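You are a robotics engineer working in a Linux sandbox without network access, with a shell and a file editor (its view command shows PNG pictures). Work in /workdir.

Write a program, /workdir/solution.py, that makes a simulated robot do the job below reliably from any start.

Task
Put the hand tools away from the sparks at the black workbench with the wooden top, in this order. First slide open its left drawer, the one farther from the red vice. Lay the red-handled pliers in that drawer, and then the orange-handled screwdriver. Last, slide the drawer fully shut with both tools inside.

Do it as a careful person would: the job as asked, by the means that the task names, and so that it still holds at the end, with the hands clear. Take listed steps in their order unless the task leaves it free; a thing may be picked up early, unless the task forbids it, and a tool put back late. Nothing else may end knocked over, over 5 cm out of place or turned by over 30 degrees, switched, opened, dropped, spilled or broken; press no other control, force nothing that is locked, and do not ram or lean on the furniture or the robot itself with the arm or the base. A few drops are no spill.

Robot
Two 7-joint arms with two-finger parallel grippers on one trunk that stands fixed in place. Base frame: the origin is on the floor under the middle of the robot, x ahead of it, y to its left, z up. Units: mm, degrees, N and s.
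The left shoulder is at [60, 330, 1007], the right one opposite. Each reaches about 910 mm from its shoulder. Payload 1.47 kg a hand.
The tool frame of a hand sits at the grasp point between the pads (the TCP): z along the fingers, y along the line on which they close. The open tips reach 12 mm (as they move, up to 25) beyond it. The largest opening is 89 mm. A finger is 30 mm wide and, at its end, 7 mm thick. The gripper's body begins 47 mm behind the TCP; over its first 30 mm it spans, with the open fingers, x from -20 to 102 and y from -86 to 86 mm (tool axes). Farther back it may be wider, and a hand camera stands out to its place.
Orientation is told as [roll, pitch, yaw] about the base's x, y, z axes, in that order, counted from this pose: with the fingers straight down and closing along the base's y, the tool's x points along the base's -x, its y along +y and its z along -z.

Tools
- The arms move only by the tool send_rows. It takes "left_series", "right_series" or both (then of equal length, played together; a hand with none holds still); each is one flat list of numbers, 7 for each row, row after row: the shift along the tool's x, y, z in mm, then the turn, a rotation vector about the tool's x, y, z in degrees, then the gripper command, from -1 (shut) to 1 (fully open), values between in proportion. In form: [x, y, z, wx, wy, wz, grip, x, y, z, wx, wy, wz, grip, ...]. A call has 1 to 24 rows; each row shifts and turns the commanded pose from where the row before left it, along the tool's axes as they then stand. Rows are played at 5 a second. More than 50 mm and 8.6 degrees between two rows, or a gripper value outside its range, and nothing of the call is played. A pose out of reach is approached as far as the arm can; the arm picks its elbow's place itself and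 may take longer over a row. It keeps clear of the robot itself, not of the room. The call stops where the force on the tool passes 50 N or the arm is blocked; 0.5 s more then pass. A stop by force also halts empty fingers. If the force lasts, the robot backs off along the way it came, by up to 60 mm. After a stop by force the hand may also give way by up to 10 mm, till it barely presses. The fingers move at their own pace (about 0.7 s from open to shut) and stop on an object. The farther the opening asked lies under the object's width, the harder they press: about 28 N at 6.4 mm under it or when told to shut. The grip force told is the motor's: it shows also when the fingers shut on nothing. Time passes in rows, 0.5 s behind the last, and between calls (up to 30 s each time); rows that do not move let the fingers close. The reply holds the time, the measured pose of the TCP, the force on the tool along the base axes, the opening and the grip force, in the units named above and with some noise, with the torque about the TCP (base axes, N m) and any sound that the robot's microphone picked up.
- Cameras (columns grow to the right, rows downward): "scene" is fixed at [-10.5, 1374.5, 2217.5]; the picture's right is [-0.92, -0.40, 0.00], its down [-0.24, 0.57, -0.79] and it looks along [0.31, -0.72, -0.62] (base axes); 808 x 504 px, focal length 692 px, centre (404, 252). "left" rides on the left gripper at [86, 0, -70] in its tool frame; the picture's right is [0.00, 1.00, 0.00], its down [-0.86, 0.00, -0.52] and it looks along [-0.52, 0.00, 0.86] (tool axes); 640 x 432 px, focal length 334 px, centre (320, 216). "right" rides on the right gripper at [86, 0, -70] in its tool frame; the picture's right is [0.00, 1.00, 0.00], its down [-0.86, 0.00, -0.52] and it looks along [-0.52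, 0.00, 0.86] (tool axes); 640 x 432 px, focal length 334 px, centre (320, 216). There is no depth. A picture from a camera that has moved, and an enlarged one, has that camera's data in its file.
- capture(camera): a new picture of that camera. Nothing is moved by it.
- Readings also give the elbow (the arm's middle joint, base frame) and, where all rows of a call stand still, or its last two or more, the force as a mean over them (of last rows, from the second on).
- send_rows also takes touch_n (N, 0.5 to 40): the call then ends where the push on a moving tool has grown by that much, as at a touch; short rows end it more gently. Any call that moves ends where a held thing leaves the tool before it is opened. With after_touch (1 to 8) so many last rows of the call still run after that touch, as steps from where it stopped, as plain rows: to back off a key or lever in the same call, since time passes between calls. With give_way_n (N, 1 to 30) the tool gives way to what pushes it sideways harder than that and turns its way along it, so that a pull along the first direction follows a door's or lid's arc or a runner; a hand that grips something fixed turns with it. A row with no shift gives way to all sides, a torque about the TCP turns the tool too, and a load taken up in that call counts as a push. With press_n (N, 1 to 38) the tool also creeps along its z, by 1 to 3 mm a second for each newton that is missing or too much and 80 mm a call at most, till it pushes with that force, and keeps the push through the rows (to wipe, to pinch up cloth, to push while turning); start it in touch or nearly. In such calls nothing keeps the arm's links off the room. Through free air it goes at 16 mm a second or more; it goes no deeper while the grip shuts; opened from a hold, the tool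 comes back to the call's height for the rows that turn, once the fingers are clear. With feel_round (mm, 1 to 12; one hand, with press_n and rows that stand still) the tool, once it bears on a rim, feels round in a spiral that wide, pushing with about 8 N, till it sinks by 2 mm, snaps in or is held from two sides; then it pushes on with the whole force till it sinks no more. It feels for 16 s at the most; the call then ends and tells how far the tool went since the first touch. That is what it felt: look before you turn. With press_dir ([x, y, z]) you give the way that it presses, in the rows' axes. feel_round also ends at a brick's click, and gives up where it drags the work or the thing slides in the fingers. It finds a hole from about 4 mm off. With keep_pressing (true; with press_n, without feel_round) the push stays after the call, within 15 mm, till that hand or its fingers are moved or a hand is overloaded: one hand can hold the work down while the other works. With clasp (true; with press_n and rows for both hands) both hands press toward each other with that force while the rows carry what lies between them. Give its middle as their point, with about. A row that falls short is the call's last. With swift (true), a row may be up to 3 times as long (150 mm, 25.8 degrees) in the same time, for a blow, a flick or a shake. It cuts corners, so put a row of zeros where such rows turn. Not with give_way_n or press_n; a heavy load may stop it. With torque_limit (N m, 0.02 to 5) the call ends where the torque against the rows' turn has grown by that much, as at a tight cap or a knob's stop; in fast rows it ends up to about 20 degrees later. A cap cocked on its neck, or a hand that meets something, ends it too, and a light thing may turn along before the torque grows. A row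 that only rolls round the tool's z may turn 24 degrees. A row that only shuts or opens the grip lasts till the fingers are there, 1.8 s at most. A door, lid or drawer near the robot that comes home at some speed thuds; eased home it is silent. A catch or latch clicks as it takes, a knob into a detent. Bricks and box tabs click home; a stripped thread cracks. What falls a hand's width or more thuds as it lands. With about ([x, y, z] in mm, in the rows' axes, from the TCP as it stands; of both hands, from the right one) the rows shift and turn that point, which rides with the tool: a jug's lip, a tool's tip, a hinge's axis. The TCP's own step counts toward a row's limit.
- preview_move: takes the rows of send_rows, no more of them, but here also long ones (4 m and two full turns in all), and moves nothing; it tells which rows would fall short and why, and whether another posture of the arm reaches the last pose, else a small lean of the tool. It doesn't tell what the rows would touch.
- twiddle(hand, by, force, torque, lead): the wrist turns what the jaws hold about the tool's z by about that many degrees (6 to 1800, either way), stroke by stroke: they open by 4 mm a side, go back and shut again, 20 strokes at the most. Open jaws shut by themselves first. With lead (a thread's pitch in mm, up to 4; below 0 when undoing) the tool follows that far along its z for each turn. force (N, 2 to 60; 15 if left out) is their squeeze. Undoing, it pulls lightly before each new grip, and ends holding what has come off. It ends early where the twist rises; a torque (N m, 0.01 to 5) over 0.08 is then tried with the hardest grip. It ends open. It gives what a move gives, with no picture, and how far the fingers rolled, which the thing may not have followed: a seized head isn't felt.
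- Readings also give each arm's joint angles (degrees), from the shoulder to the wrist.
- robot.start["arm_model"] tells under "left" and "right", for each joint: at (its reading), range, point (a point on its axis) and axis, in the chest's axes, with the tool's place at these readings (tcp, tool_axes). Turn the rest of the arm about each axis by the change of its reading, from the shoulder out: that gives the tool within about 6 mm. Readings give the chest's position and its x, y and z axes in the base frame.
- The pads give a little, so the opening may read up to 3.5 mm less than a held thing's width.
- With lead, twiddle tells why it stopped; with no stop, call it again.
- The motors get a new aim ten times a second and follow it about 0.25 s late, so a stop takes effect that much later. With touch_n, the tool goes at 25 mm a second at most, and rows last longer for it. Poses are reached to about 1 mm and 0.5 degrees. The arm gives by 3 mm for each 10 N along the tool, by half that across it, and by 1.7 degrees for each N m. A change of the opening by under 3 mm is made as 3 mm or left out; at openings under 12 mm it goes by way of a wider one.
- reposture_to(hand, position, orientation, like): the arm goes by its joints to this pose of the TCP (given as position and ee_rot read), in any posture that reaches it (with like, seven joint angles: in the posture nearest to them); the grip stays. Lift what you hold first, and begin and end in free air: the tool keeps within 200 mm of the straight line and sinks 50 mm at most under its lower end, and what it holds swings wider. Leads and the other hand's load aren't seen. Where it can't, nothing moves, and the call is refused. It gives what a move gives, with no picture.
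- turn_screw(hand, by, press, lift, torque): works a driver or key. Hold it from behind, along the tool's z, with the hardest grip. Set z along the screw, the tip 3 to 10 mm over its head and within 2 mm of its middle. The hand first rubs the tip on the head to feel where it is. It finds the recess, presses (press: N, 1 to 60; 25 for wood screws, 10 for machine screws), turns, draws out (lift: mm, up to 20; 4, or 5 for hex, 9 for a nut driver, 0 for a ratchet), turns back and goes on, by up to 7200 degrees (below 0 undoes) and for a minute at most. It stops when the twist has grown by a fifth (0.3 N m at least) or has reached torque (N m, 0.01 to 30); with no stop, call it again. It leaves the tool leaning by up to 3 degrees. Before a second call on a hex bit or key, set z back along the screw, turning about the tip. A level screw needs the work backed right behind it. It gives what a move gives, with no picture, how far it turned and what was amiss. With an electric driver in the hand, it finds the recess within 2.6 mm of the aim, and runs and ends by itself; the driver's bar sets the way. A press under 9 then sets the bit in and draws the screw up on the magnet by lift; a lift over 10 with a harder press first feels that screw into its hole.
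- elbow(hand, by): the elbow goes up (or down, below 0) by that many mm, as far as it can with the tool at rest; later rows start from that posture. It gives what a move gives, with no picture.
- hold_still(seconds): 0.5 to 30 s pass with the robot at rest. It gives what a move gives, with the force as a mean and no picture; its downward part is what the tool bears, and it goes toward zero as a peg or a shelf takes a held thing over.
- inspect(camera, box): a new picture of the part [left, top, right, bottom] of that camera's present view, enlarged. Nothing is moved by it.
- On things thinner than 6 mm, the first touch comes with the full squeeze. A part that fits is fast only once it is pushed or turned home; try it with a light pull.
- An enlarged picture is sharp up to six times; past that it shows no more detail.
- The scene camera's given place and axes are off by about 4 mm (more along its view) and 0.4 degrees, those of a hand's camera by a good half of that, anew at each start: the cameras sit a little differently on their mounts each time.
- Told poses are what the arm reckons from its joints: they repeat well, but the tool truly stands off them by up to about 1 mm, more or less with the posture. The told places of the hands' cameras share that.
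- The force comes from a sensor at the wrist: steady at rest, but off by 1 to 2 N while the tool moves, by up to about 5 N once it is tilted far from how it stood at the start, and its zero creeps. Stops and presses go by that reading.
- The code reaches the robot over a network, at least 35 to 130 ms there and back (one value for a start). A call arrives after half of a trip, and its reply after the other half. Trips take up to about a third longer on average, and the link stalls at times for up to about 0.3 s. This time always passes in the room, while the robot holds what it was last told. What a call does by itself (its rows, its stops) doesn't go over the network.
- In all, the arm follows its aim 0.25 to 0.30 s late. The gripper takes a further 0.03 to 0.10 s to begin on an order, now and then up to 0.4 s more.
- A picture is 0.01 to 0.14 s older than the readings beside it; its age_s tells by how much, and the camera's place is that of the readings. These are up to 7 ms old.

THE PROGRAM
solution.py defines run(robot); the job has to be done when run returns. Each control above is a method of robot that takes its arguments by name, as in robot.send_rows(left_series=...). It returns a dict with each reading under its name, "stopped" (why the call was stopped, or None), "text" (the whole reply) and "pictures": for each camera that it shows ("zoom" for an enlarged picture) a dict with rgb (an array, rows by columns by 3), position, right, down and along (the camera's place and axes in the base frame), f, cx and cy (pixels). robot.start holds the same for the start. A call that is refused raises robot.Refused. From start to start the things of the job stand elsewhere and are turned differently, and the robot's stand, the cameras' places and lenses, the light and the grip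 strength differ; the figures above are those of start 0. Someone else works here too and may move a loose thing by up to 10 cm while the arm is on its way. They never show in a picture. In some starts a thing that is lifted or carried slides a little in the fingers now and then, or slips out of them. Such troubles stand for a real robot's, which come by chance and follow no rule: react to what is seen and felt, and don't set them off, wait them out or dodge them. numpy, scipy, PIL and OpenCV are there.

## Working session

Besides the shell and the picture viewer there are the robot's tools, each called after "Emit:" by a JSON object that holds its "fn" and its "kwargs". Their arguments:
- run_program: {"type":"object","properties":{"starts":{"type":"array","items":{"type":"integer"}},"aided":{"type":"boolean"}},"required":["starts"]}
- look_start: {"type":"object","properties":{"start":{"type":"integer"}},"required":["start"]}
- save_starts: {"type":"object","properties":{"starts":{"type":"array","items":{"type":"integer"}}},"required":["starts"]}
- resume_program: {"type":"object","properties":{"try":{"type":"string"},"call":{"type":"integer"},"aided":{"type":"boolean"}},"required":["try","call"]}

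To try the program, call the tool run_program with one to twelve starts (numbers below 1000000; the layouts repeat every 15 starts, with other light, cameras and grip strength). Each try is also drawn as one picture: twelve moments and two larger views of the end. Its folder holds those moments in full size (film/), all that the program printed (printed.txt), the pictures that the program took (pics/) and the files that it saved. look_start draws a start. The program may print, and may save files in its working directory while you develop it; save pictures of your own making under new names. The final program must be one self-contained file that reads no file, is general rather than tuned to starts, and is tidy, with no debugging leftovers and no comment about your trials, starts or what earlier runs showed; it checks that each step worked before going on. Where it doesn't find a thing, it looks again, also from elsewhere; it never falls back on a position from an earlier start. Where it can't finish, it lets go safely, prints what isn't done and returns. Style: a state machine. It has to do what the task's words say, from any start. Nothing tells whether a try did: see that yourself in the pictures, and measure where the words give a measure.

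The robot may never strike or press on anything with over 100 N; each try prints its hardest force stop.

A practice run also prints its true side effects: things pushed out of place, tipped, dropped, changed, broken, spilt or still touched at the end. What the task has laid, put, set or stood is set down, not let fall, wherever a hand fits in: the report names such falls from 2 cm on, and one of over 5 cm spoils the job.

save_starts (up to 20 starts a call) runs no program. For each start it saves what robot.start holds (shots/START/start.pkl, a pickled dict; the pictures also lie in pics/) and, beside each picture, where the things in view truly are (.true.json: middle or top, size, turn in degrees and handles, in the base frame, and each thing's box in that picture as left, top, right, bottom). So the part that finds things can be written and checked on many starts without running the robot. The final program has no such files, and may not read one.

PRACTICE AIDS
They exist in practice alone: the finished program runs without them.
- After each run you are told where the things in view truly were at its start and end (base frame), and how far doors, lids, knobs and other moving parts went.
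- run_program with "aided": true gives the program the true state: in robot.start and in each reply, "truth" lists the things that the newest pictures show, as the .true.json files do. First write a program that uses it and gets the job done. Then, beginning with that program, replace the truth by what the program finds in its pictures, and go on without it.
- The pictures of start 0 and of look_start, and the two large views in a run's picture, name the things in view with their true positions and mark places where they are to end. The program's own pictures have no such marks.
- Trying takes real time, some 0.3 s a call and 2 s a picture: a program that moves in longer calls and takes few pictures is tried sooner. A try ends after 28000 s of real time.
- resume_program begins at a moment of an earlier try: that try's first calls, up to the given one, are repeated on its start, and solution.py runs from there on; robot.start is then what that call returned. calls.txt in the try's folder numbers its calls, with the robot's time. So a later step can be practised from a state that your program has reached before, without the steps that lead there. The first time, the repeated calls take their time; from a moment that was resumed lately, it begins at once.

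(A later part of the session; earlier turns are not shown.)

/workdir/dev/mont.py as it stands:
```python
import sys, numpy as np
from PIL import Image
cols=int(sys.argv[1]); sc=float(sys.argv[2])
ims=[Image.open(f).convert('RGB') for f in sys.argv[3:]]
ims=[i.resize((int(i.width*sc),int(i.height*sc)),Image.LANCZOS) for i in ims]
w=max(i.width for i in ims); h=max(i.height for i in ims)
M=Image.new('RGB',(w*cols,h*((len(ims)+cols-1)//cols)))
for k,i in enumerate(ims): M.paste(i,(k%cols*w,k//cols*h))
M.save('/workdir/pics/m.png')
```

```bash
cd /workdir && for s in 7 11 12; do echo "--- $s"; grep -B9 "^!! .*slipped" runs/008_start$s/trace.txt | cut -c1-250; done; echo; grep -A22 "== shut_drawer" runs/008_start4/trace.txt | cut -c1-220
```

```text
--- 7
== take_tool t=92.5 pulled=248.3 arm=right Grasp(facing=180, skew=0, pitch=40, roll=0)
   rows r n=24 5 p=[820.2 -83.2 956.5] err=[-0.4 -0.9  0.4] F=[0.  0.3 0.3] w=75.5 g=0.0 q=[ 22  45  -7  72  19  25 -19]  
   rows r n=1 5 p=[821.8 -79.  953.9] err=[ 0.1 -0.5  0.6] F=[0.2 0.3 0.2] w=75.5 g=0.1 q=[ 24  45  -8  71  18  25 -17]  
   find_tool pliers z900 1.12 [ 852.3  -65.3  907.  -156. ] g=8.0
   rows r n=1 5 p=[818.2 -80.7 952.8] err=[-0.8 -0.6 -0.5] F=[ 0.2  0.  -0.1] w=75.5 g=0.1 q=[ 23  44  -7  72  19  25 -19]  
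   rows r n=12 3 p=[838.5 -72.3 927.4] err=[-0.5 -1.   0.1] F=[ 0.2 -0.1  0.2] w=75.5 g=0.1 q=[ 22  52  -7  64  18  26 -18]  
   rows r n=1  p=[838.7 -73.2 929.6] err=[-0.3 -1.9  2.3] F=[-0.4 -1.6  2.4] w=46.9 g=27.2 q=[ 22  52  -7  64  18  25 -18]  
== carry_tool t=107.8 pulled=248.3 arm=right
   rows r n=10  p=[813.4 -82.1 974.3] err=[0. 0. 0.] F=[ 0.2  0.  -0.3] w=0.0 g=22.5 q=[ 23  42  -7  74  18  26 -18] stopped in row 6 (right hand): the held thing left the tool; the comma 
!! carry_tool: the pliers slipped from the fingers
--
   rows r n=1 5 p=[818.8 -74.1 953.4] err=[-0.3  0.2 -0. ] F=[-0.1 -0.1 -0.2] w=76.2 g=0.2 q=[19 49 -1 59  2 39 -3]  
   rows r n=11 3 p=[834.4 -68.4 927.4] err=[-0.   0.4 -0. ] F=[ 0.  -0.2 -0.1] w=76.2 g=0.2 q=[19 56 -1 52  2 40 -2]  
   rows r n=1  p=[834.5 -68.9 927.4] err=[ 0.1 -0.1 -0. ] F=[ 0.6 -2.4  2.2] w=49.0 g=27.8 q=[19 56 -1 52  2 40 -2]  
== carry_tool t=166.9 pulled=248.3 arm=right
   rows r n=9  p=[ 781.8  -86.7 1010.8] err=[-0.5 -0.  -0.8] F=[-0.1  0.  -2.1] w=49.0 g=27.8 q=[19 37 -1 71  2 40 -2]  
   rows r n=20  p=[ 358.3    5.4 1010.9] err=[-0.3  0.6 -0.7] F=[-0.1 -0.2 -1.7] w=49.0 g=27.5 q=[ 24 -20  14 137  40  48 -76]  
== lay_tool t=174.1 pulled=248.3 arm=right
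   rows r n=24 5 p=[358.5   6.1 891.6] err=[-0.1  1.3 -1.1] F=[-0.1  0.  -2.2] w=49.0 g=28.0 q=[ 29  -7  14 145  55  30 -92]  
   rows r n=19 5 p=[358.6   6.1 870.3] err=[0. 0. 0.] F=[-0.1 -0.1  0.3] w=5.1 g=3.5 q=[ 29  -4  14 145  59  27 -97] stopped in row 5 (right hand): the held thing left the tool; the comma ['heard: thud']
!! lay_tool: the pliers slipped from the fingers
--- 11
   rows r n=1 5 p=[ 727.6 -175.6  970.6] err=[-0.   0.1  0.7] F=[0.4 0.2 0.4] w=60.1 g=0.1 q=[  9  43   3  56   4  76 -51]  
   rows r n=15 3 p=[ 729.8 -169.9  927.5] err=[-0.7  0.5  0.6] F=[0.3 0.3 0.1] w=60.1 g=0.0 q=[ 11  44   1  62   6  70 -52]  
   rows r n=1  p=[ 729.7 -169.8  927.4] err=[-0.8  0.6  0.5] F=[ 0.2  0.6 -0.1] w=33.5 g=28.2 q=[ 11  44   1  62   6  70 -52]  
== carry_tool t=150.7 pulled=287.6 arm=right
   rows r n=9  p=[ 676.3 -182.6 1012.1] err=[-0.3  0.4 -0.7] F=[ 0.6  0.3 -0.8] w=33.5 g=27.9 q=[ 11  28   1  72   6  74 -52]  
   rows r n=24  p=[ 383.2  145.2 1012.6] err=[-0.   1.  -0.2] F=[ 0.1  0.4 -0.4] w=33.5 g=28.1 q=[ 37  15  20  94  -1  66 -31]  
   rows r n=4  p=[ 335.1  206.6 1012.7] err=[-0.3  0.9 -0.1] F=[ 0.   0.  -0.7] w=33.5 g=27.7 q=[ 43  21  23  86  -5  68 -25]  
== lay_tool t=159.9 pulled=287.6 arm=right
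   rows r n=24 5 p=[335.2 206.  893.8] err=[0. 0. 0.] F=[0.1 0.2 0. ] w=0.0 g=19.3 q=[ 43  26  22  99  -7  50 -24] stopped in row 24 (right hand): the held thing left the tool; the comm 
!! lay_tool: the screwdriver slipped from the fingers
--- 12
   find_tool pliers z900 1.10 [713.7  62.7 907.  -68. ] g=-4.0
   rows l n=1 5 p=[710.8  69.9 949.7] err=[ 0.3 -0.7 -1. ] F=[ 0.  -0.5 -0.2] w=75.9 g=0.0 q=[ 19  48   2  52   4  75 -48]  
   rows l n=9 3 p=[711.5  67.3 924.3] err=[-0.4  0.1 -0.4] F=[-0.2 -0.5  0. ] w=75.9 g=0.1 q=[ 19  48   2  55   4  72 -49]  
   rows l n=1  p=[711.5  67.4 924.6] err=[-0.4  0.2 -0.1] F=[-0.1 -0.5 -0.2] w=52.5 g=27.9 q=[ 19  48   2  55   4  72 -49]  
== carry_tool t=80.0 pulled=297.1 arm=left
   rows l n=8  p=[ 711.7   89.  1008.3] err=[-0.2  0.4 -0.9] F=[-0.1 -0.5 -2.3] w=52.5 g=28.3 q=[ 17  50   2  39   4  87 -49]  
   rows l n=16  p=[ 531.1   55.1 1008.4] err=[-0.3  0.  -0.8] F=[ 0.4 -0.4 -2.2] w=52.5 g=28.2 q=[ 19  10   9  99   6  67 -64]  
== lay_tool t=86.1 pulled=297.1 arm=left
   rows l n=24 5 p=[530.8  55.2 918. ] err=[0. 0. 0.] F=[ 0.2 -0.4  0. ] w=0.0 g=22.0 q=[ 19  14   9 109   6  53 -65] stopped in row 19 (left hand): the held thing left the tool; the comma ['heard: thud']
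!! lay_tool: the pliers slipped from the fingers

== shut_drawer t=172.4 pulled=299.1 arm=left
   post l p=[ 440.3  271.8 1458.1] q=[  8 -35   0  95   0  60   0] dq=0.3 
   post r p=[134.2  98.2 980. ] q=[ 82 -23   9 150 -64  35  38] dq=0.3 
   rows r n=1  p=[134.6  99.9 979.9] err=[-0.3  0.1 -0.1] F=[-0.1 -0.2  0.1] w=36.4 g=0.0 q=[ 81 -23   9 150 -64  34  39]  
   rows r n=8  p=[135.2 100.6 838.6] err=[ 0.3  0.8 -0.7] F=[-0.2 -0.2 -0.6] w=36.4 g=0.1 q=[  75    0   15  149 -100   34   79]  
   rows r n=11 6 p=[163.1 124.6 806.3] err=[ 0.4 -0.3  0.2] F=[-0.1 -0.2  0. ] w=36.4 g=0.0 q=[  73   10   13  143 -110   35   85]  
   rows r n=1  p=[159.1 124.6 803.8] err=[-3.6 -0.3 -2.3] F=[-3.8  0.5 -0.1] w=12.3 g=21.1 q=[  73   11   13  143 -110   36   86]  
   rows r n=1  p=[159.1 124.6 803.8] err=[0. 0. 0.] F=[-0.6 -0.2  0.1] w=12.3 g=21.2 q=[  73   11   14  143 -110   36   86]  
   rows r n=24 18 p=[276.1 124.7 803.9] err=[-2.4 -0.4  0.1] F=[-4.4 -2.   1.2] w=12.3 g=21.3 q=[  64   14    4  137 -130   26   91]  
   rows r n=10 18 p=[325.7 124.7 804. ] err=[-2.5 -0.6  0.2] F=[-4.6 -4.2  2.5] w=12.3 g=21.2 q=[  58   18    3  132 -138   22   93]  
   rows r n=1  p=[325.7 124.8 804.1] err=[-2.5 -0.5  0.3] F=[-0.1 -0.1 -0.2] w=22.0 g=0.1 q=[  58   18    3  132 -138   22   93]  
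   rows r n=9  p=[330.1 128.4 800. ] err=[ 0.2  0.8 -0.2] F=[ 0.   0.  -0.4] w=21.6 g=0.1 q=[  74   32    4  138 -133   78   85]  
   rows r n=1  p=[329.8 128.2 798.8] err=[-0.1  0.6 -1.4] F=[-1.6  1.7 -2.5] w=11.2 g=20.8 q=[  74   32    4  138 -133   78   85]  
   rows r n=1  p=[329.8 128.2 798.8] err=[0. 0. 0.] F=[-3.3 -1.  -0.1] w=11.2 g=20.6 q=[  74   32    4  138 -133   78   85]  
   rows r n=23 18 p=[441.1 128.4 798.7] err=[-1.2 -0.2 -0.1] F=[-4.7 -3.9 -0.4] w=11.2 g=21.2 q=[  66   36   -4  129 -147   69   88]  
   rows r n=21 20 p=[462.3 128.3 798.6] err=[0. 0. 0.] F=[-2.1 -3.7 -0.4] w=11.2 g=20.8 q=[  63   37   -5  127 -150   68   89] stopped in row 18 (right hand): the force on the tool changed by as mu ['heard: click']
== leave_handle t=214.5 pulled=0.0 arm=right HandleGrip(side=1, slant=30, tilt=50)
   rows r n=1  p=[461.9 128.3 797.1] err=[-0.4  0.  -1.5] F=[-0.4 -0.1 -0.4] w=35.6 g=0.1 q=[  64   37   -5  127 -149   67   88]  
   rows r n=4  p=[423.3 107.3 803.5] err=[-0.5  1.5  0.9] F=[ 0.  -0.1 -0.5] w=35.6 g=0.1 q=[  66   32   -3  135 -146   71   88]  
   rows r n=10  p=[356.8 104.1 980. ] err=[-1.5  3.   0. ] F=[-0.2  0.  -0.2] w=35.6 g=0.0 q=[  58   -7   -3  137 -104   16   47]  
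== check_shut t=221.0 pulled=0.0 arm=right
   post r p=[237.1 129.3 962.6] q=[ 90  11   5 124 -73  80 134] dq=2.4 
   rows r n=1  p=[236.1 129.9 962.6] err=[-0.4  0.  -0.3] F=[ 0.   0.  -0.2] w=88.8 g=0.0 q=[ 90  11   5 124 -73  80 134]  
```

```bash
cd /workdir && sed -n 9,75p runs/008_start7/trace.txt | cut -c1-200
```

```text
   find_front_edge [446. 135.   0.  -0.]
   find_handle [ 19.   -4.  799.5]
== open_drawer t=15.6 pulled=0.0 arm=right bench=[448. 131.   0.  -0.]
   post r p=[353.9 101.7 980.1] q=[  16  -10   37  137 -107   10   54] dq=1.6 
   rows r n=1  p=[354.  101.8 980.1] err=[0.1 0.3 0.1] F=[ 0.1 -0.3  0.1] w=35.7 g=0.1 q=[  16  -10   37  137 -107   10   54]  
   rows r n=10  p=[414.1 103.4 805.8] err=[-1.1  0.3 -0.4] F=[0.  0.3 0. ] w=35.7 g=0.1 q=[  29   36   31  138 -154   82   74]  
   rows r n=10 6 p=[457.8 128.2 800.1] err=[-0.3  0.1 -0.1] F=[ 0.  -0.1  0. ] w=35.7 g=0.0 q=[  29   41   28  129 -157   77   72]  
   rows r n=1  p=[457.6 128.1 799.1] err=[-0.5  0.  -1.1] F=[-1.2  0.  -2.6] w=11.2 g=27.8 q=[  29   41   28  129 -158   77   72]  
   rows r n=1  p=[457.6 128.1 799.1] err=[0. 0. 0.] F=[-0.6  0.6 -0.9] w=11.2 g=28.0 q=[  29   41   28  129 -158   77   72]  
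   rows r n=9 36 p=[436.9 128.1 798.9] err=[ 4.3 -0.  -0.2] F=[ 4.8  2.8 -2.8] w=11.2 g=28.1 q=[  30   40   30  131 -154   80   72]  
   rows r n=22 18 p=[332.  128.  799.2] err=[ 4.4 -0.1  0.3] F=[ 4.4 -0.9  0.1] w=11.2 g=28.0 q=[  37   41   38  140 -143   93   72]  
   rows r n=1  p=[332.  127.5 797.9] err=[ 4.4 -0.6 -1. ] F=[ 0.3 -0.2 -0.1] w=21.8 g=0.2 q=[  37   40   37  140 -143   92   72]  
   rows r n=9  p=[330.8 126.6 806.2] err=[-1.1  0.5  0.1] F=[-0.2 -0.2 -0.2] w=21.8 g=0.1 q=[  12   25   49  134 -131   33   73]  
   rows r n=1  p=[331.2 126.2 806. ] err=[-0.7  0.1 -0.1] F=[-0.1 -1.5  0.2] w=12.2 g=27.5 q=[  12   26   49  134 -132   34   74]  
   rows r n=1  p=[331.1 126.2 805.9] err=[-0.1  0.  -0.1] F=[ 0.9 -2.4  1.1] w=11.9 g=28.3 q=[  12   26   49  134 -132   34   74]  
   rows r n=24 18 p=[213.1 126.4 805.9] err=[ 1.5  0.1 -0. ] F=[ 4.4 -0.2  0.2] w=11.9 g=28.2 q=[  22   20   57  143 -118   44   79]  
   rows r n=9 18 p=[168.4 126.2 806.1] err=[ 1.7 -0.1  0.2] F=[ 4.  -0.7 -0.1] w=11.9 g=28.2 q=[  26   20   60  144 -112   49   80]  
== leave_handle t=55.4 pulled=288.3 arm=right HandleGrip(side=1, slant=30, tilt=50)
   rows r n=1  p=[168.4 126.2 806.1] err=[ 1.7 -0.1  0.2] F=[ 0.  -0.1 -0.2] w=35.7 g=0.1 q=[  26   20   60  144 -112   49   80]  
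   rows r n=4  p=[142.8 104.9 835. ] err=[-0.6  0.3  0.3] F=[-0.1  0.2 -0.2] w=35.7 g=0.0 q=[  23    5   67  148 -101   39   79]  
   rows r n=8  p=[139.5 100.9 979.6] err=[-1.8 -0.2 -0.4] F=[ 0.  -0.4  0.1] w=35.7 g=0.1 q=[ 51 -28  36 152 -48  23  27]  
== check_open t=60.7 pulled=288.3 arm=right
   post r p=[ 223.9  131.5 1072.4] q=[ 82  -3   4 110 -36  74  96] dq=4.4 
   rows r n=1  p=[ 223.8  131.7 1072.2] err=[ 0.  -0.2 -0.2] F=[-0.1  0.1  0.1] w=88.4 g=0.1 q=[ 82  -3   4 110 -36  74  96]  
   find_handle [-233.3  -12.   799.5]
== look_for_tool t=64.5 pulled=248.3 arm=right
   post r p=[ 444.5 -352.8 1457.7] q=[ -3 -35   0  95   0  60   0] dq=0.2 
   find_tool pliers z900 1.15 [ 873.4 -135.8  907.  -135. ] g=-4.0
   find_tool pliers z900 1.14 [ 874.5 -137.9  907.  -135. ] g=-4.0
   find_tool pliers z900 1.11 [ 874.8 -139.2  907.  -133. ] g=-4.0
== reach_for_tool t=69.2 pulled=248.3 arm=right
   post r p=[ 801.8 -165.8 1026.3] q=[  3  36   7  71  28  43 -53] dq=1.1 
   rows r n=1  p=[ 802.1 -164.9 1025.4] err=[-0.1  0.1  0.5] F=[-0.1  0.   0.2] w=75.5 g=0.0 q=[  3  37   7  71  28  43 -53]  
== check_tool t=81.7 pulled=248.3 arm=right
   find_tool pliers z900 1.11 [ 874.1 -138.1  907.  -137. ] g=-4.0
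== take_tool t=81.7 pulled=248.3 arm=right Grasp(facing=180, skew=0, pitch=40, roll=0)
   rows r n=19 5 p=[ 856.4 -155.   953.3] err=[ 0.2 -0.3  0. ] F=[ 0.1 -0.1 -0.1] w=75.5 g=0.1 q=[  5  54   6  53  26  42 -50]  
   find_tool pliers z900 1.10 [ 859.   -61.3  907.  -157. ] g=10.0
   rows r n=2  p=[ 848.3 -162.   964. ] err=[-0.9 -0.7 -0.8] F=[ 0.  -0.1  0.3] w=75.5 g=0.0 q=[  4  51   6  57  26  42 -51]  
   rows r n=4  p=[ 794.8 -173.3 1024.8] err=[-0.6 -0.5 -0.2] F=[ 0.  -0.3  0.5] w=75.5 g=0.0 q=[  2  34   7  75  28  41 -53]  
== check_tool t=92.5 pulled=248.3 arm=right
   find_tool pliers z900 1.09 [ 855.2  -64.3  907.  -157. ] g=8.0
== take_tool t=92.5 pulled=248.3 arm=right Grasp(facing=180, skew=0, pitch=40, roll=0)
   rows r n=24 5 p=[820.2 -83.2 956.5] err=[-0.4 -0.9  0.4] F=[0.  0.3 0.3] w=75.5 g=0.0 q=[ 22  45  -7  72  19  25 -19]  
   rows r n=1 5 p=[821.8 -79.  953.9] err=[ 0.1 -0.5  0.6] F=[0.2 0.3 0.2] w=75.5 g=0.1 q=[ 24  45  -8  71  18  25 -17]  
   find_tool pliers z900 1.12 [ 852.3  -65.3  907.  -156. ] g=8.0
   rows r n=1 5 p=[818.2 -80.7 952.8] err=[-0.8 -0.6 -0.5] F=[ 0.2  0.  -0.1] w=75.5 g=0.1 q=[ 23  44  -7  72  19  25 -19]  
   rows r n=12 3 p=[838.5 -72.3 927.4] err=[-0.5 -1.   0.1] F=[ 0.2 -0.1  0.2] w=75.5 g=0.1 q=[ 22  52  -7  64  18  26 -18]  
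   rows r n=1  p=[838.7 -73.2 929.6] err=[-0.3 -1.9  2.3] F=[-0.4 -1.6  2.4] w=46.9 g=27.2 q=[ 22  52  -7  64  18  25 -18]  
== carry_tool t=107.8 pulled=248.3 arm=right
   rows r n=10  p=[813.4 -82.1 974.3] err=[0. 0. 0.] F=[ 0.2  0.  -0.3] w=0.0 g=22.5 q=[ 23  42  -7  74  18  26 -18] stopped in row 6 (right hand): the held thing left the tool; the comma 
!! carry_tool: the pliers slipped from the fingers
== recover t=109.7 pulled=248.3 arm=right
   rows r n=1  p=[813.3 -82.  974.5] err=[-0.1  0.1  0.2] F=[-0.1  0.  -0.2] w=68.0 g=0.0 q=[ 23  42  -7  74  18  26 -18]  
   rows r n=2  p=[804.4 -86.  985.8] err=[-0.1  0.   0.1] F=[-0.1 -0.2 -0.1] w=68.0 g=0.1 q=[ 23  39  -7  76  18  26 -18]  
   rows r n=3  p=[ 752.1 -102.5 1024.4] err=[-0.2  0.6 -0.6] F=[ 0.1  0.  -0.1] w=68.0 g=0.0 q=[ 25  25  -8  92  17  24 -18]  
== check_open t=113.3 pulled=248.3 arm=right
   post r p=[ 337.2  130.4 1088.3] q=[  50   21    4   69   11   99 -125] dq=3.5 
   rows r n=1  p=[ 337.4  130.1 1089.1] err=[ 0.1 -0.   0.3] F=[-0.4  0.  -0.2] w=88.7 g=0.1 q=[  50   21    4   69   11   99 -125]  
   find_handle [-235.3  -33.   799.5]
   find_tool pliers z747 -
   find_tool pliers z900 -
   post r p=[ 315.4   62.2 1080.2] q=[  46   -3    3  104   16   80 -138] dq=2.6 
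   rows r n=1  p=[ 315.    62.5 1080.5] err=[-0.1 -0.1 -0.1] F=[-0.2 -0.1 -0.3] w=88.7 g=0.0 q=[  46   -3    3  103   16   80 -138]  
   find_tool pliers z747 -
   find_tool pliers z900 -
   post r p=[ 223.4  199.5 1057.4] q=[ 88  20   1  84 -39  90  93] dq=2.1 
```

View /workdir/runs/008_start7/film.png

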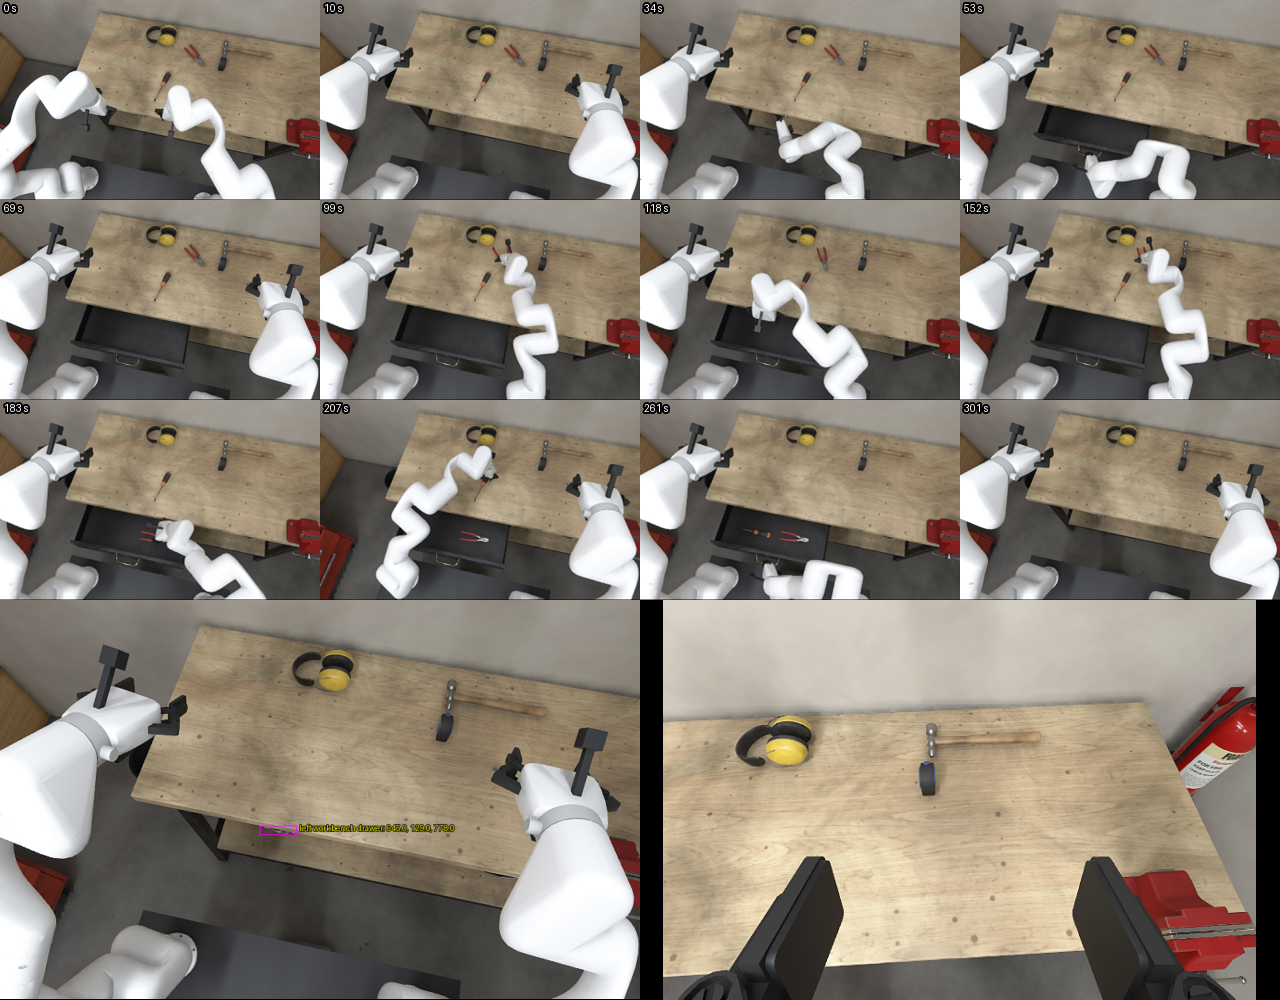

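```bash
cd /workdir && grep "find_handle" runs/008_start*/trace.txt runs/007_start*/printed.txt | grep "\[-2" | awk '{print $1,$3,$4}' | sed 's/runs.//;s/.trace.txt//;s/.printed.txt//' | tr '\n' ' '; ls runs/008_start7/pics | grep png | tr '\n' ' '
```

```text
008_start11: [-270.6 -0. 008_start11: [-270.6 2. 008_start11: [-270.6 -0. 008_start12: [-282.1 4. 008_start12: [-280.1 4. 008_start12: [-280.1 6. 008_start14: [-288.6 -4. 008_start14: [-286.6 -4. 008_start14: [-286.6 -4. 008_start3: [-255.3 -2.8 008_start3: [-248.9 -2.1 008_start3: [-249.6 -2.8 008_start4: [-280.1 -4. 008_start4: [-286.1 0. 008_start4: [-274.1 -0. 008_start7: [-233.3 -12. 008_start7: [-235.3 -33. 008_start7: [-273.3 -2. 008_start7: [-275.3 -0. 007_start1: [-277.2 2. 007_start1: [-277.2 2. 007_start1: [-279.2 4. 007_start1: [-277.2 2. 007_start10: [-290.5 4. 007_start10: [-286.5 8. 007_start10: [-282.5 4. 007_start12: [-285.9 2. 007_start12: [-283.9 2. 007_start12: [-283.9 -0. 007_start12: [-281.9 4. 007_start13: [-281.9 -2. 007_start13: [-281.9 -2. 007_start13: [-283.8 -4. 007_start3: [-271.9 -2.8 007_start3: [-271.9 -2.8 007_start3: [-266.3 -2.8 007_start5: [-282.8 -4. 007_start5: [-282.8 -4. 007_start5: [-280.8 -4. 007_start6: [-281.4 -1.4 007_start6: [-281.4 -1.4 007_start6: [-284.2 -1.4 007_start8: [-273.9 1.4 007_start8: [-271.1 1.4 007_start8: [-273.9 1.4 007_start9: [-283. -0. 007_start9: [-285. -6. 007_start9: [-285. -6. 000_left.png 000_right.png 000_scene.png 001_scene.png 002_right.png 003_left.png 008_scene.png 009_right.png 010_left.png 015_right.png 044_right.png 047_scene.png 048_right.png 049_left.png 056_right.png 059_right.png 062_right.png 066_right.png 080_right.png 083_right.png 088_right.png 091_right.png 096_right.png 099_scene.png 100_right.png 101_left.png 106_right.png 108_right.png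 125_right.png 129_scene.png 130_right.png 131_left.png 135_left.png 138_left.png 154_left.png 181_right.png 
```

```bash
cd /workdir && R=runs/008_start7/pics; python3 dev/mont.py 2 1 $R/044_right.png $R/080_right.png $R/125_right.png $R/015_right.png
```

```text
(no output)
```

View /workdir/pics/m.png

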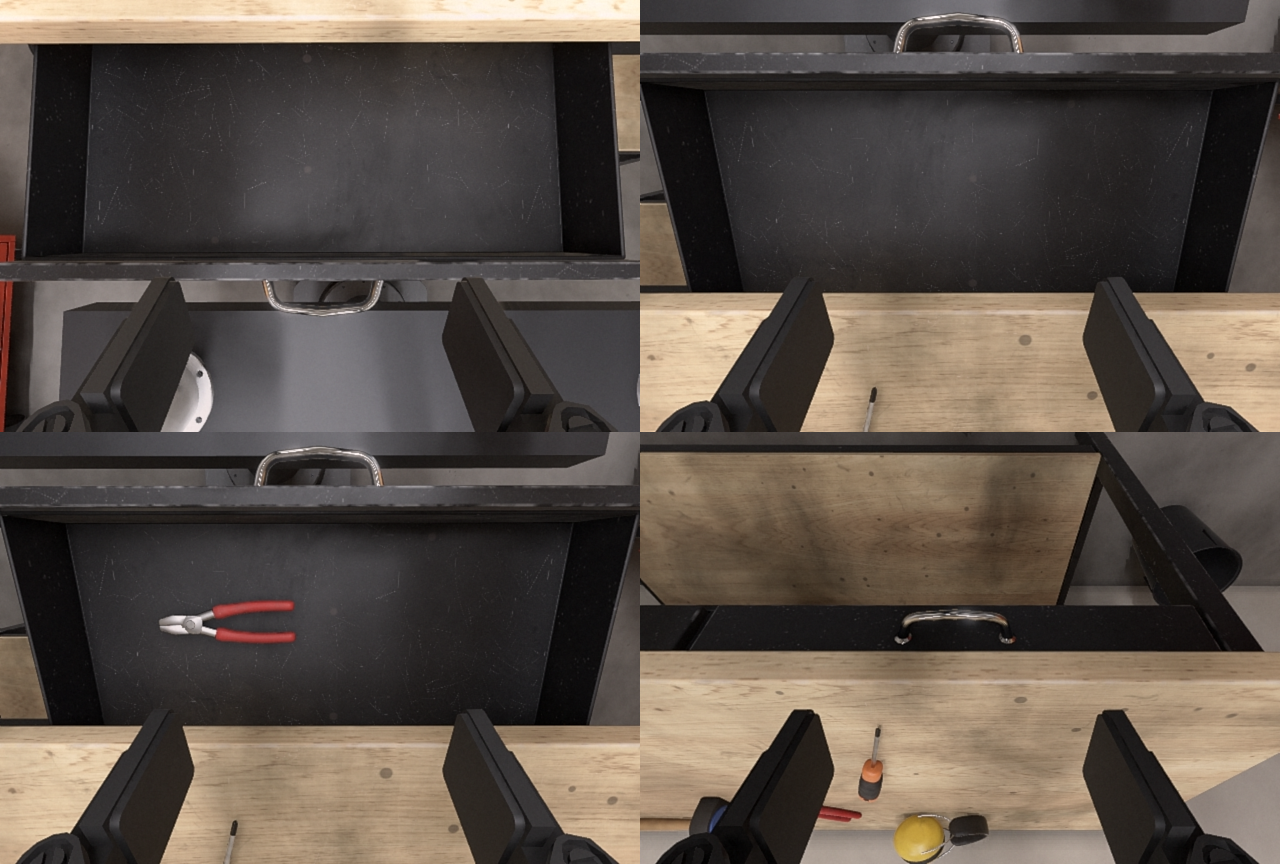

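```bash
cd /workdir && cat build.sh && wc -l src/*.py && cat src/a_head.py src/b_arm.py
```

```text
#!/bin/bash
cd /workdir; cat src/a_head.py src/b_arm.py src/c_vision.py src/d_plan.py src/e_rig.py src/f_job.py > solution.py
for f in "$@"; do cat dev/$f.py >> solution.py; done
python3 -m py_compile solution.py && wc -l solution.py
   91 src/a_head.py
  105 src/b_arm.py
  241 src/c_vision.py
  297 src/d_plan.py
  107 src/e_rig.py
  416 src/f_job.py
 1257 total
"""Open the workbench's left drawer, lay the pliers and then the screwdriver in it, and shut it.

Lengths are in mm, angles in degrees, forces in N. The bench's own axes have their origin on the
floor under the top's front edge, at the left drawer's middle: x into the bench, y to its left.
"""
import itertools
from collections import Counter, namedtuple

import cv2
import numpy as np
from scipy.spatial.transform import Rotation

UP = np.array([0.0, 0.0, 1.0])

# The make of the bench, in its own axes.
TOP_Z, UNDERSIDE_Z = 900.0, 866.0
TOP_DEPTH, LEFT_END, RIGHT_END = 650.0, 420.0, -1080.0
FRONT_X, FRONT_THICKNESS = 51.0, 18.0
DRAWER_HALF, DRAWER_INNER_HALF = 312.0, 280.0
DRAWER_FLOOR_Z, DRAWER_RIM_Z = 747.0, 858.0
BAR_X, BAR_Z = 15.0, 799.5


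class Trouble(Exception):
    """A step did not work; the state machine decides what comes next."""


# ---------------------------------------------------------------- geometry

Pose = namedtuple("Pose", "p R")


def turn(axis, degrees):
    """The matrix of a turn about a unit axis."""
    x, y, z = axis
    cross = np.array([[0.0, -z, y], [z, 0.0, -x], [-y, x, 0.0]])
    angle = np.radians(degrees)
    return np.eye(3) + np.sin(angle) * cross + (1.0 - np.cos(angle)) * cross @ cross


def heading(yaw):
    return np.array([np.cos(np.radians(yaw)), np.sin(np.radians(yaw)), 0.0])


def bearing(vector):
    return float(np.degrees(np.arctan2(vector[1], vector[0])))


def wrap(degrees):
    return (degrees + 180.0) % 360.0 - 180.0


def ramp(value, low, high):
    return np.clip((value - low) / (high - low), 0.0, 1.0)


def shifted(pose, shift):
    return Pose(pose.p + shift, pose.R)


def hand_down(yaw, pitch=0.0, roll=0.0):
    """Fingers down with the camera towards yaw; pitch swings the fingers towards the camera's side."""
    return turn(UP, yaw) @ turn((1, 0, 0), roll) @ turn((0, 1, 0), -pitch) @ np.diag([1.0, -1.0, -1.0])


def between(start, poses, step, swing):
    """Poses along straight legs from start through the given ones, at most step and swing apart."""
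    result = []
    for end in poses:
        spin = Rotation.from_matrix(start.R.T @ end.R).as_rotvec()
        count = max(1, int(np.ceil(max(np.linalg.norm(end.p - start.p) / step,
                                       np.degrees(np.linalg.norm(spin)) / swing))))
        for part in np.arange(1, count + 1) / count:
            result.append(Pose(start.p + part * (end.p - start.p),
                               start.R @ Rotation.from_rotvec(part * spin).as_matrix()))
        start = end
    return result


class Place(namedtuple("Place", "x y z yaw")):
    """Upright axes in the base frame: where a thing lies and how it is turned."""

    def to_base(self, points):
        return np.asarray(points, float) @ turn(UP, self.yaw).T + self[:3]

    def to_local(self, points):
        return (np.asarray(points, float) - self[:3]) @ turn(UP, self.yaw)

    @property
    def p(self):
        return np.array(self[:3])


# ---------------------------------------------------------------- the arms

def tip_reach(opening):
    """How far the finger tips stand beyond the TCP; they swing forward as they shut."""
    return 25.0 - 55.0 * (1.0 - np.sqrt(1.0 - ((opening / 2 - 8.7) / 55.0) ** 2))


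def finger_balls(opening):
    return np.array([[x, side * (opening / 2 + 4), tip_reach(opening) - back, 11]
                     for side in (-1, 1) for x in (-6, 6) for back in (10, 35)])


def hand_balls(opening):
    knuckle = 52 + 0.26 * opening
    return np.array([[0, knuckle, -58, 13], [0, -knuckle, -58, 13], [0, 22, -72, 28], [0, -22, -72, 28],
                     [0, 15, -115, 42], [0, -15, -115, 42], [-50, 0, -112, 30], [88, 0, -72, 22],
                     [55, 0, -105, 15], [0, 0, -170, 44], [0, 0, -240, 48]])


class Arm:
    """Kinematics of one arm and its outline as balls (x, y, z, radius)."""

    def __init__(self, start, name):
        model = start["arm_model"][name]
        chest, chest_axes = np.array(start["chest position"]), np.array(start["chest axes"])
        self.name = name
        self.zero = np.array(model["at"])
        self.low, self.high = np.array(model["range"]).T
        self.points = np.array(model["point"]) @ chest_axes + chest
        self.axes = np.array(model["axis"]) @ chest_axes
        self.axes /= np.linalg.norm(self.axes, axis=1, keepdims=True)
        self.tool = Pose(np.array(model["tcp"]) @ chest_axes + chest, (np.array(model["tool_axes"]) @ chest_axes).T)
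        self.shoulder = self.points[0]
        self.sense = np.sign(self.axes[0, 2])
        self.side = np.sign(self.shoulder[1])

    def forward(self, joints):
        """The tool's pose, and a point on each joint's axis and that axis."""
        R, shift = np.eye(3), np.zeros(3)
        points, axes = np.empty((7, 3)), np.empty((7, 3))
        for i in range(7):
            points[i], axes[i] = R @ self.points[i] + shift, R @ self.axes[i]
            R = R @ turn(self.axes[i], joints[i] - self.zero[i])
            shift = points[i] - R @ self.points[i]
        return Pose(R @ self.tool.p + shift, R @ self.tool.R), points, axes

    def solve(self, pose, joints, rounds=12):
        """The least change of the joints that reaches the pose, or None."""
        for _ in range(rounds):
            now, points, axes = self.forward(joints)
            error = np.r_[pose.p - now.p, 200 * Rotation.from_matrix(pose.R @ now.R.T).as_rotvec()]
            if np.linalg.norm(error) < 0.5:
                return joints
            jacobian = np.vstack([np.cross(axes, now.p - points).T, 200 * axes.T])
            change = np.degrees(jacobian.T @ np.linalg.solve(jacobian @ jacobian.T + 60 * np.eye(6), error))
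            joints = np.clip(joints + change * min(1.0, 25 / np.abs(change).max()), self.low, self.high)
        return None

    def comfortable(self, joints):
        """Away from the joints' ends, the elbow up and not stretched straight."""
        return (np.all(joints > self.low + 7) and np.all(joints < self.high - 7)
                and joints[3] > 36 and abs(joints[2]) < 100)

    def within_reach(self, pose):
        """Whether the wrist, which stands 76 mm off the tool's axis, can be got there at all."""
        wrist = pose.p - 247 * pose.R[:, 2] - self.shoulder
        along = wrist @ pose.R[:, 2]
        return np.hypot(along, np.sqrt(max(0.0, wrist @ wrist - along ** 2)) - 76) < 645

    def postures(self, pose):
        """Comfortable sets of joint angles for a pose."""
        wrist = pose.p - 247 * pose.R[:, 2] - self.shoulder
        found = []
        if not self.within_reach(pose):
            return found
        for twist in (0, 110, -110):
            seed = np.array([self.sense * bearing(wrist), 0, 0, 110, twist, 60, 0.0])
            now, _, axes = self.forward(seed)
            seed[6] = np.clip(np.degrees(np.arctan2(np.cross(now.R[:, 0], pose.R[:, 0]) @ axes[6],
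                                                    now.R[:, 0] @ pose.R[:, 0])), -150, 150)
            joints = self.solve(pose, seed, rounds=30)
            if joints is not None and self.comfortable(joints):
                if all(np.abs(joints - other).max() > 40 for other in found):
                    found.append(joints)
        return found

    def outline(self, joints, opening):
        """Balls round the fingers, round the hand and wrist, round the forearm and round the upper arm."""
        pose, points, axes = self.forward(joints)

        def riding(balls):
            return np.c_[balls[:, :3] @ pose.R.T + pose.p, balls[:, 3]]

        wrist = [[*(points[4] + offset * axes[5]), 52] for offset in (-40, 40)]
        back = -self.sense * axes[4]
        forearm = [[*(points[4] + length * back), 60] for length in (85, 170, 255)] + [[*points[3], 90]]
        upper = [[*(points[1] + part * (points[2] - points[1])), 75] for part in (0.35, 0.7)]
        return (riding(finger_balls(opening)), np.vstack([riding(hand_balls(opening)), wrist]),
                np.array(forearm), np.array(upper))

    def post(self):
        """Balls round the part of the arm that only turns on the spot."""
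        return np.array([[*(self.shoulder - drop * UP), radius] for drop, radius in ((0, 115), (100, 85), (200, 65))])
```

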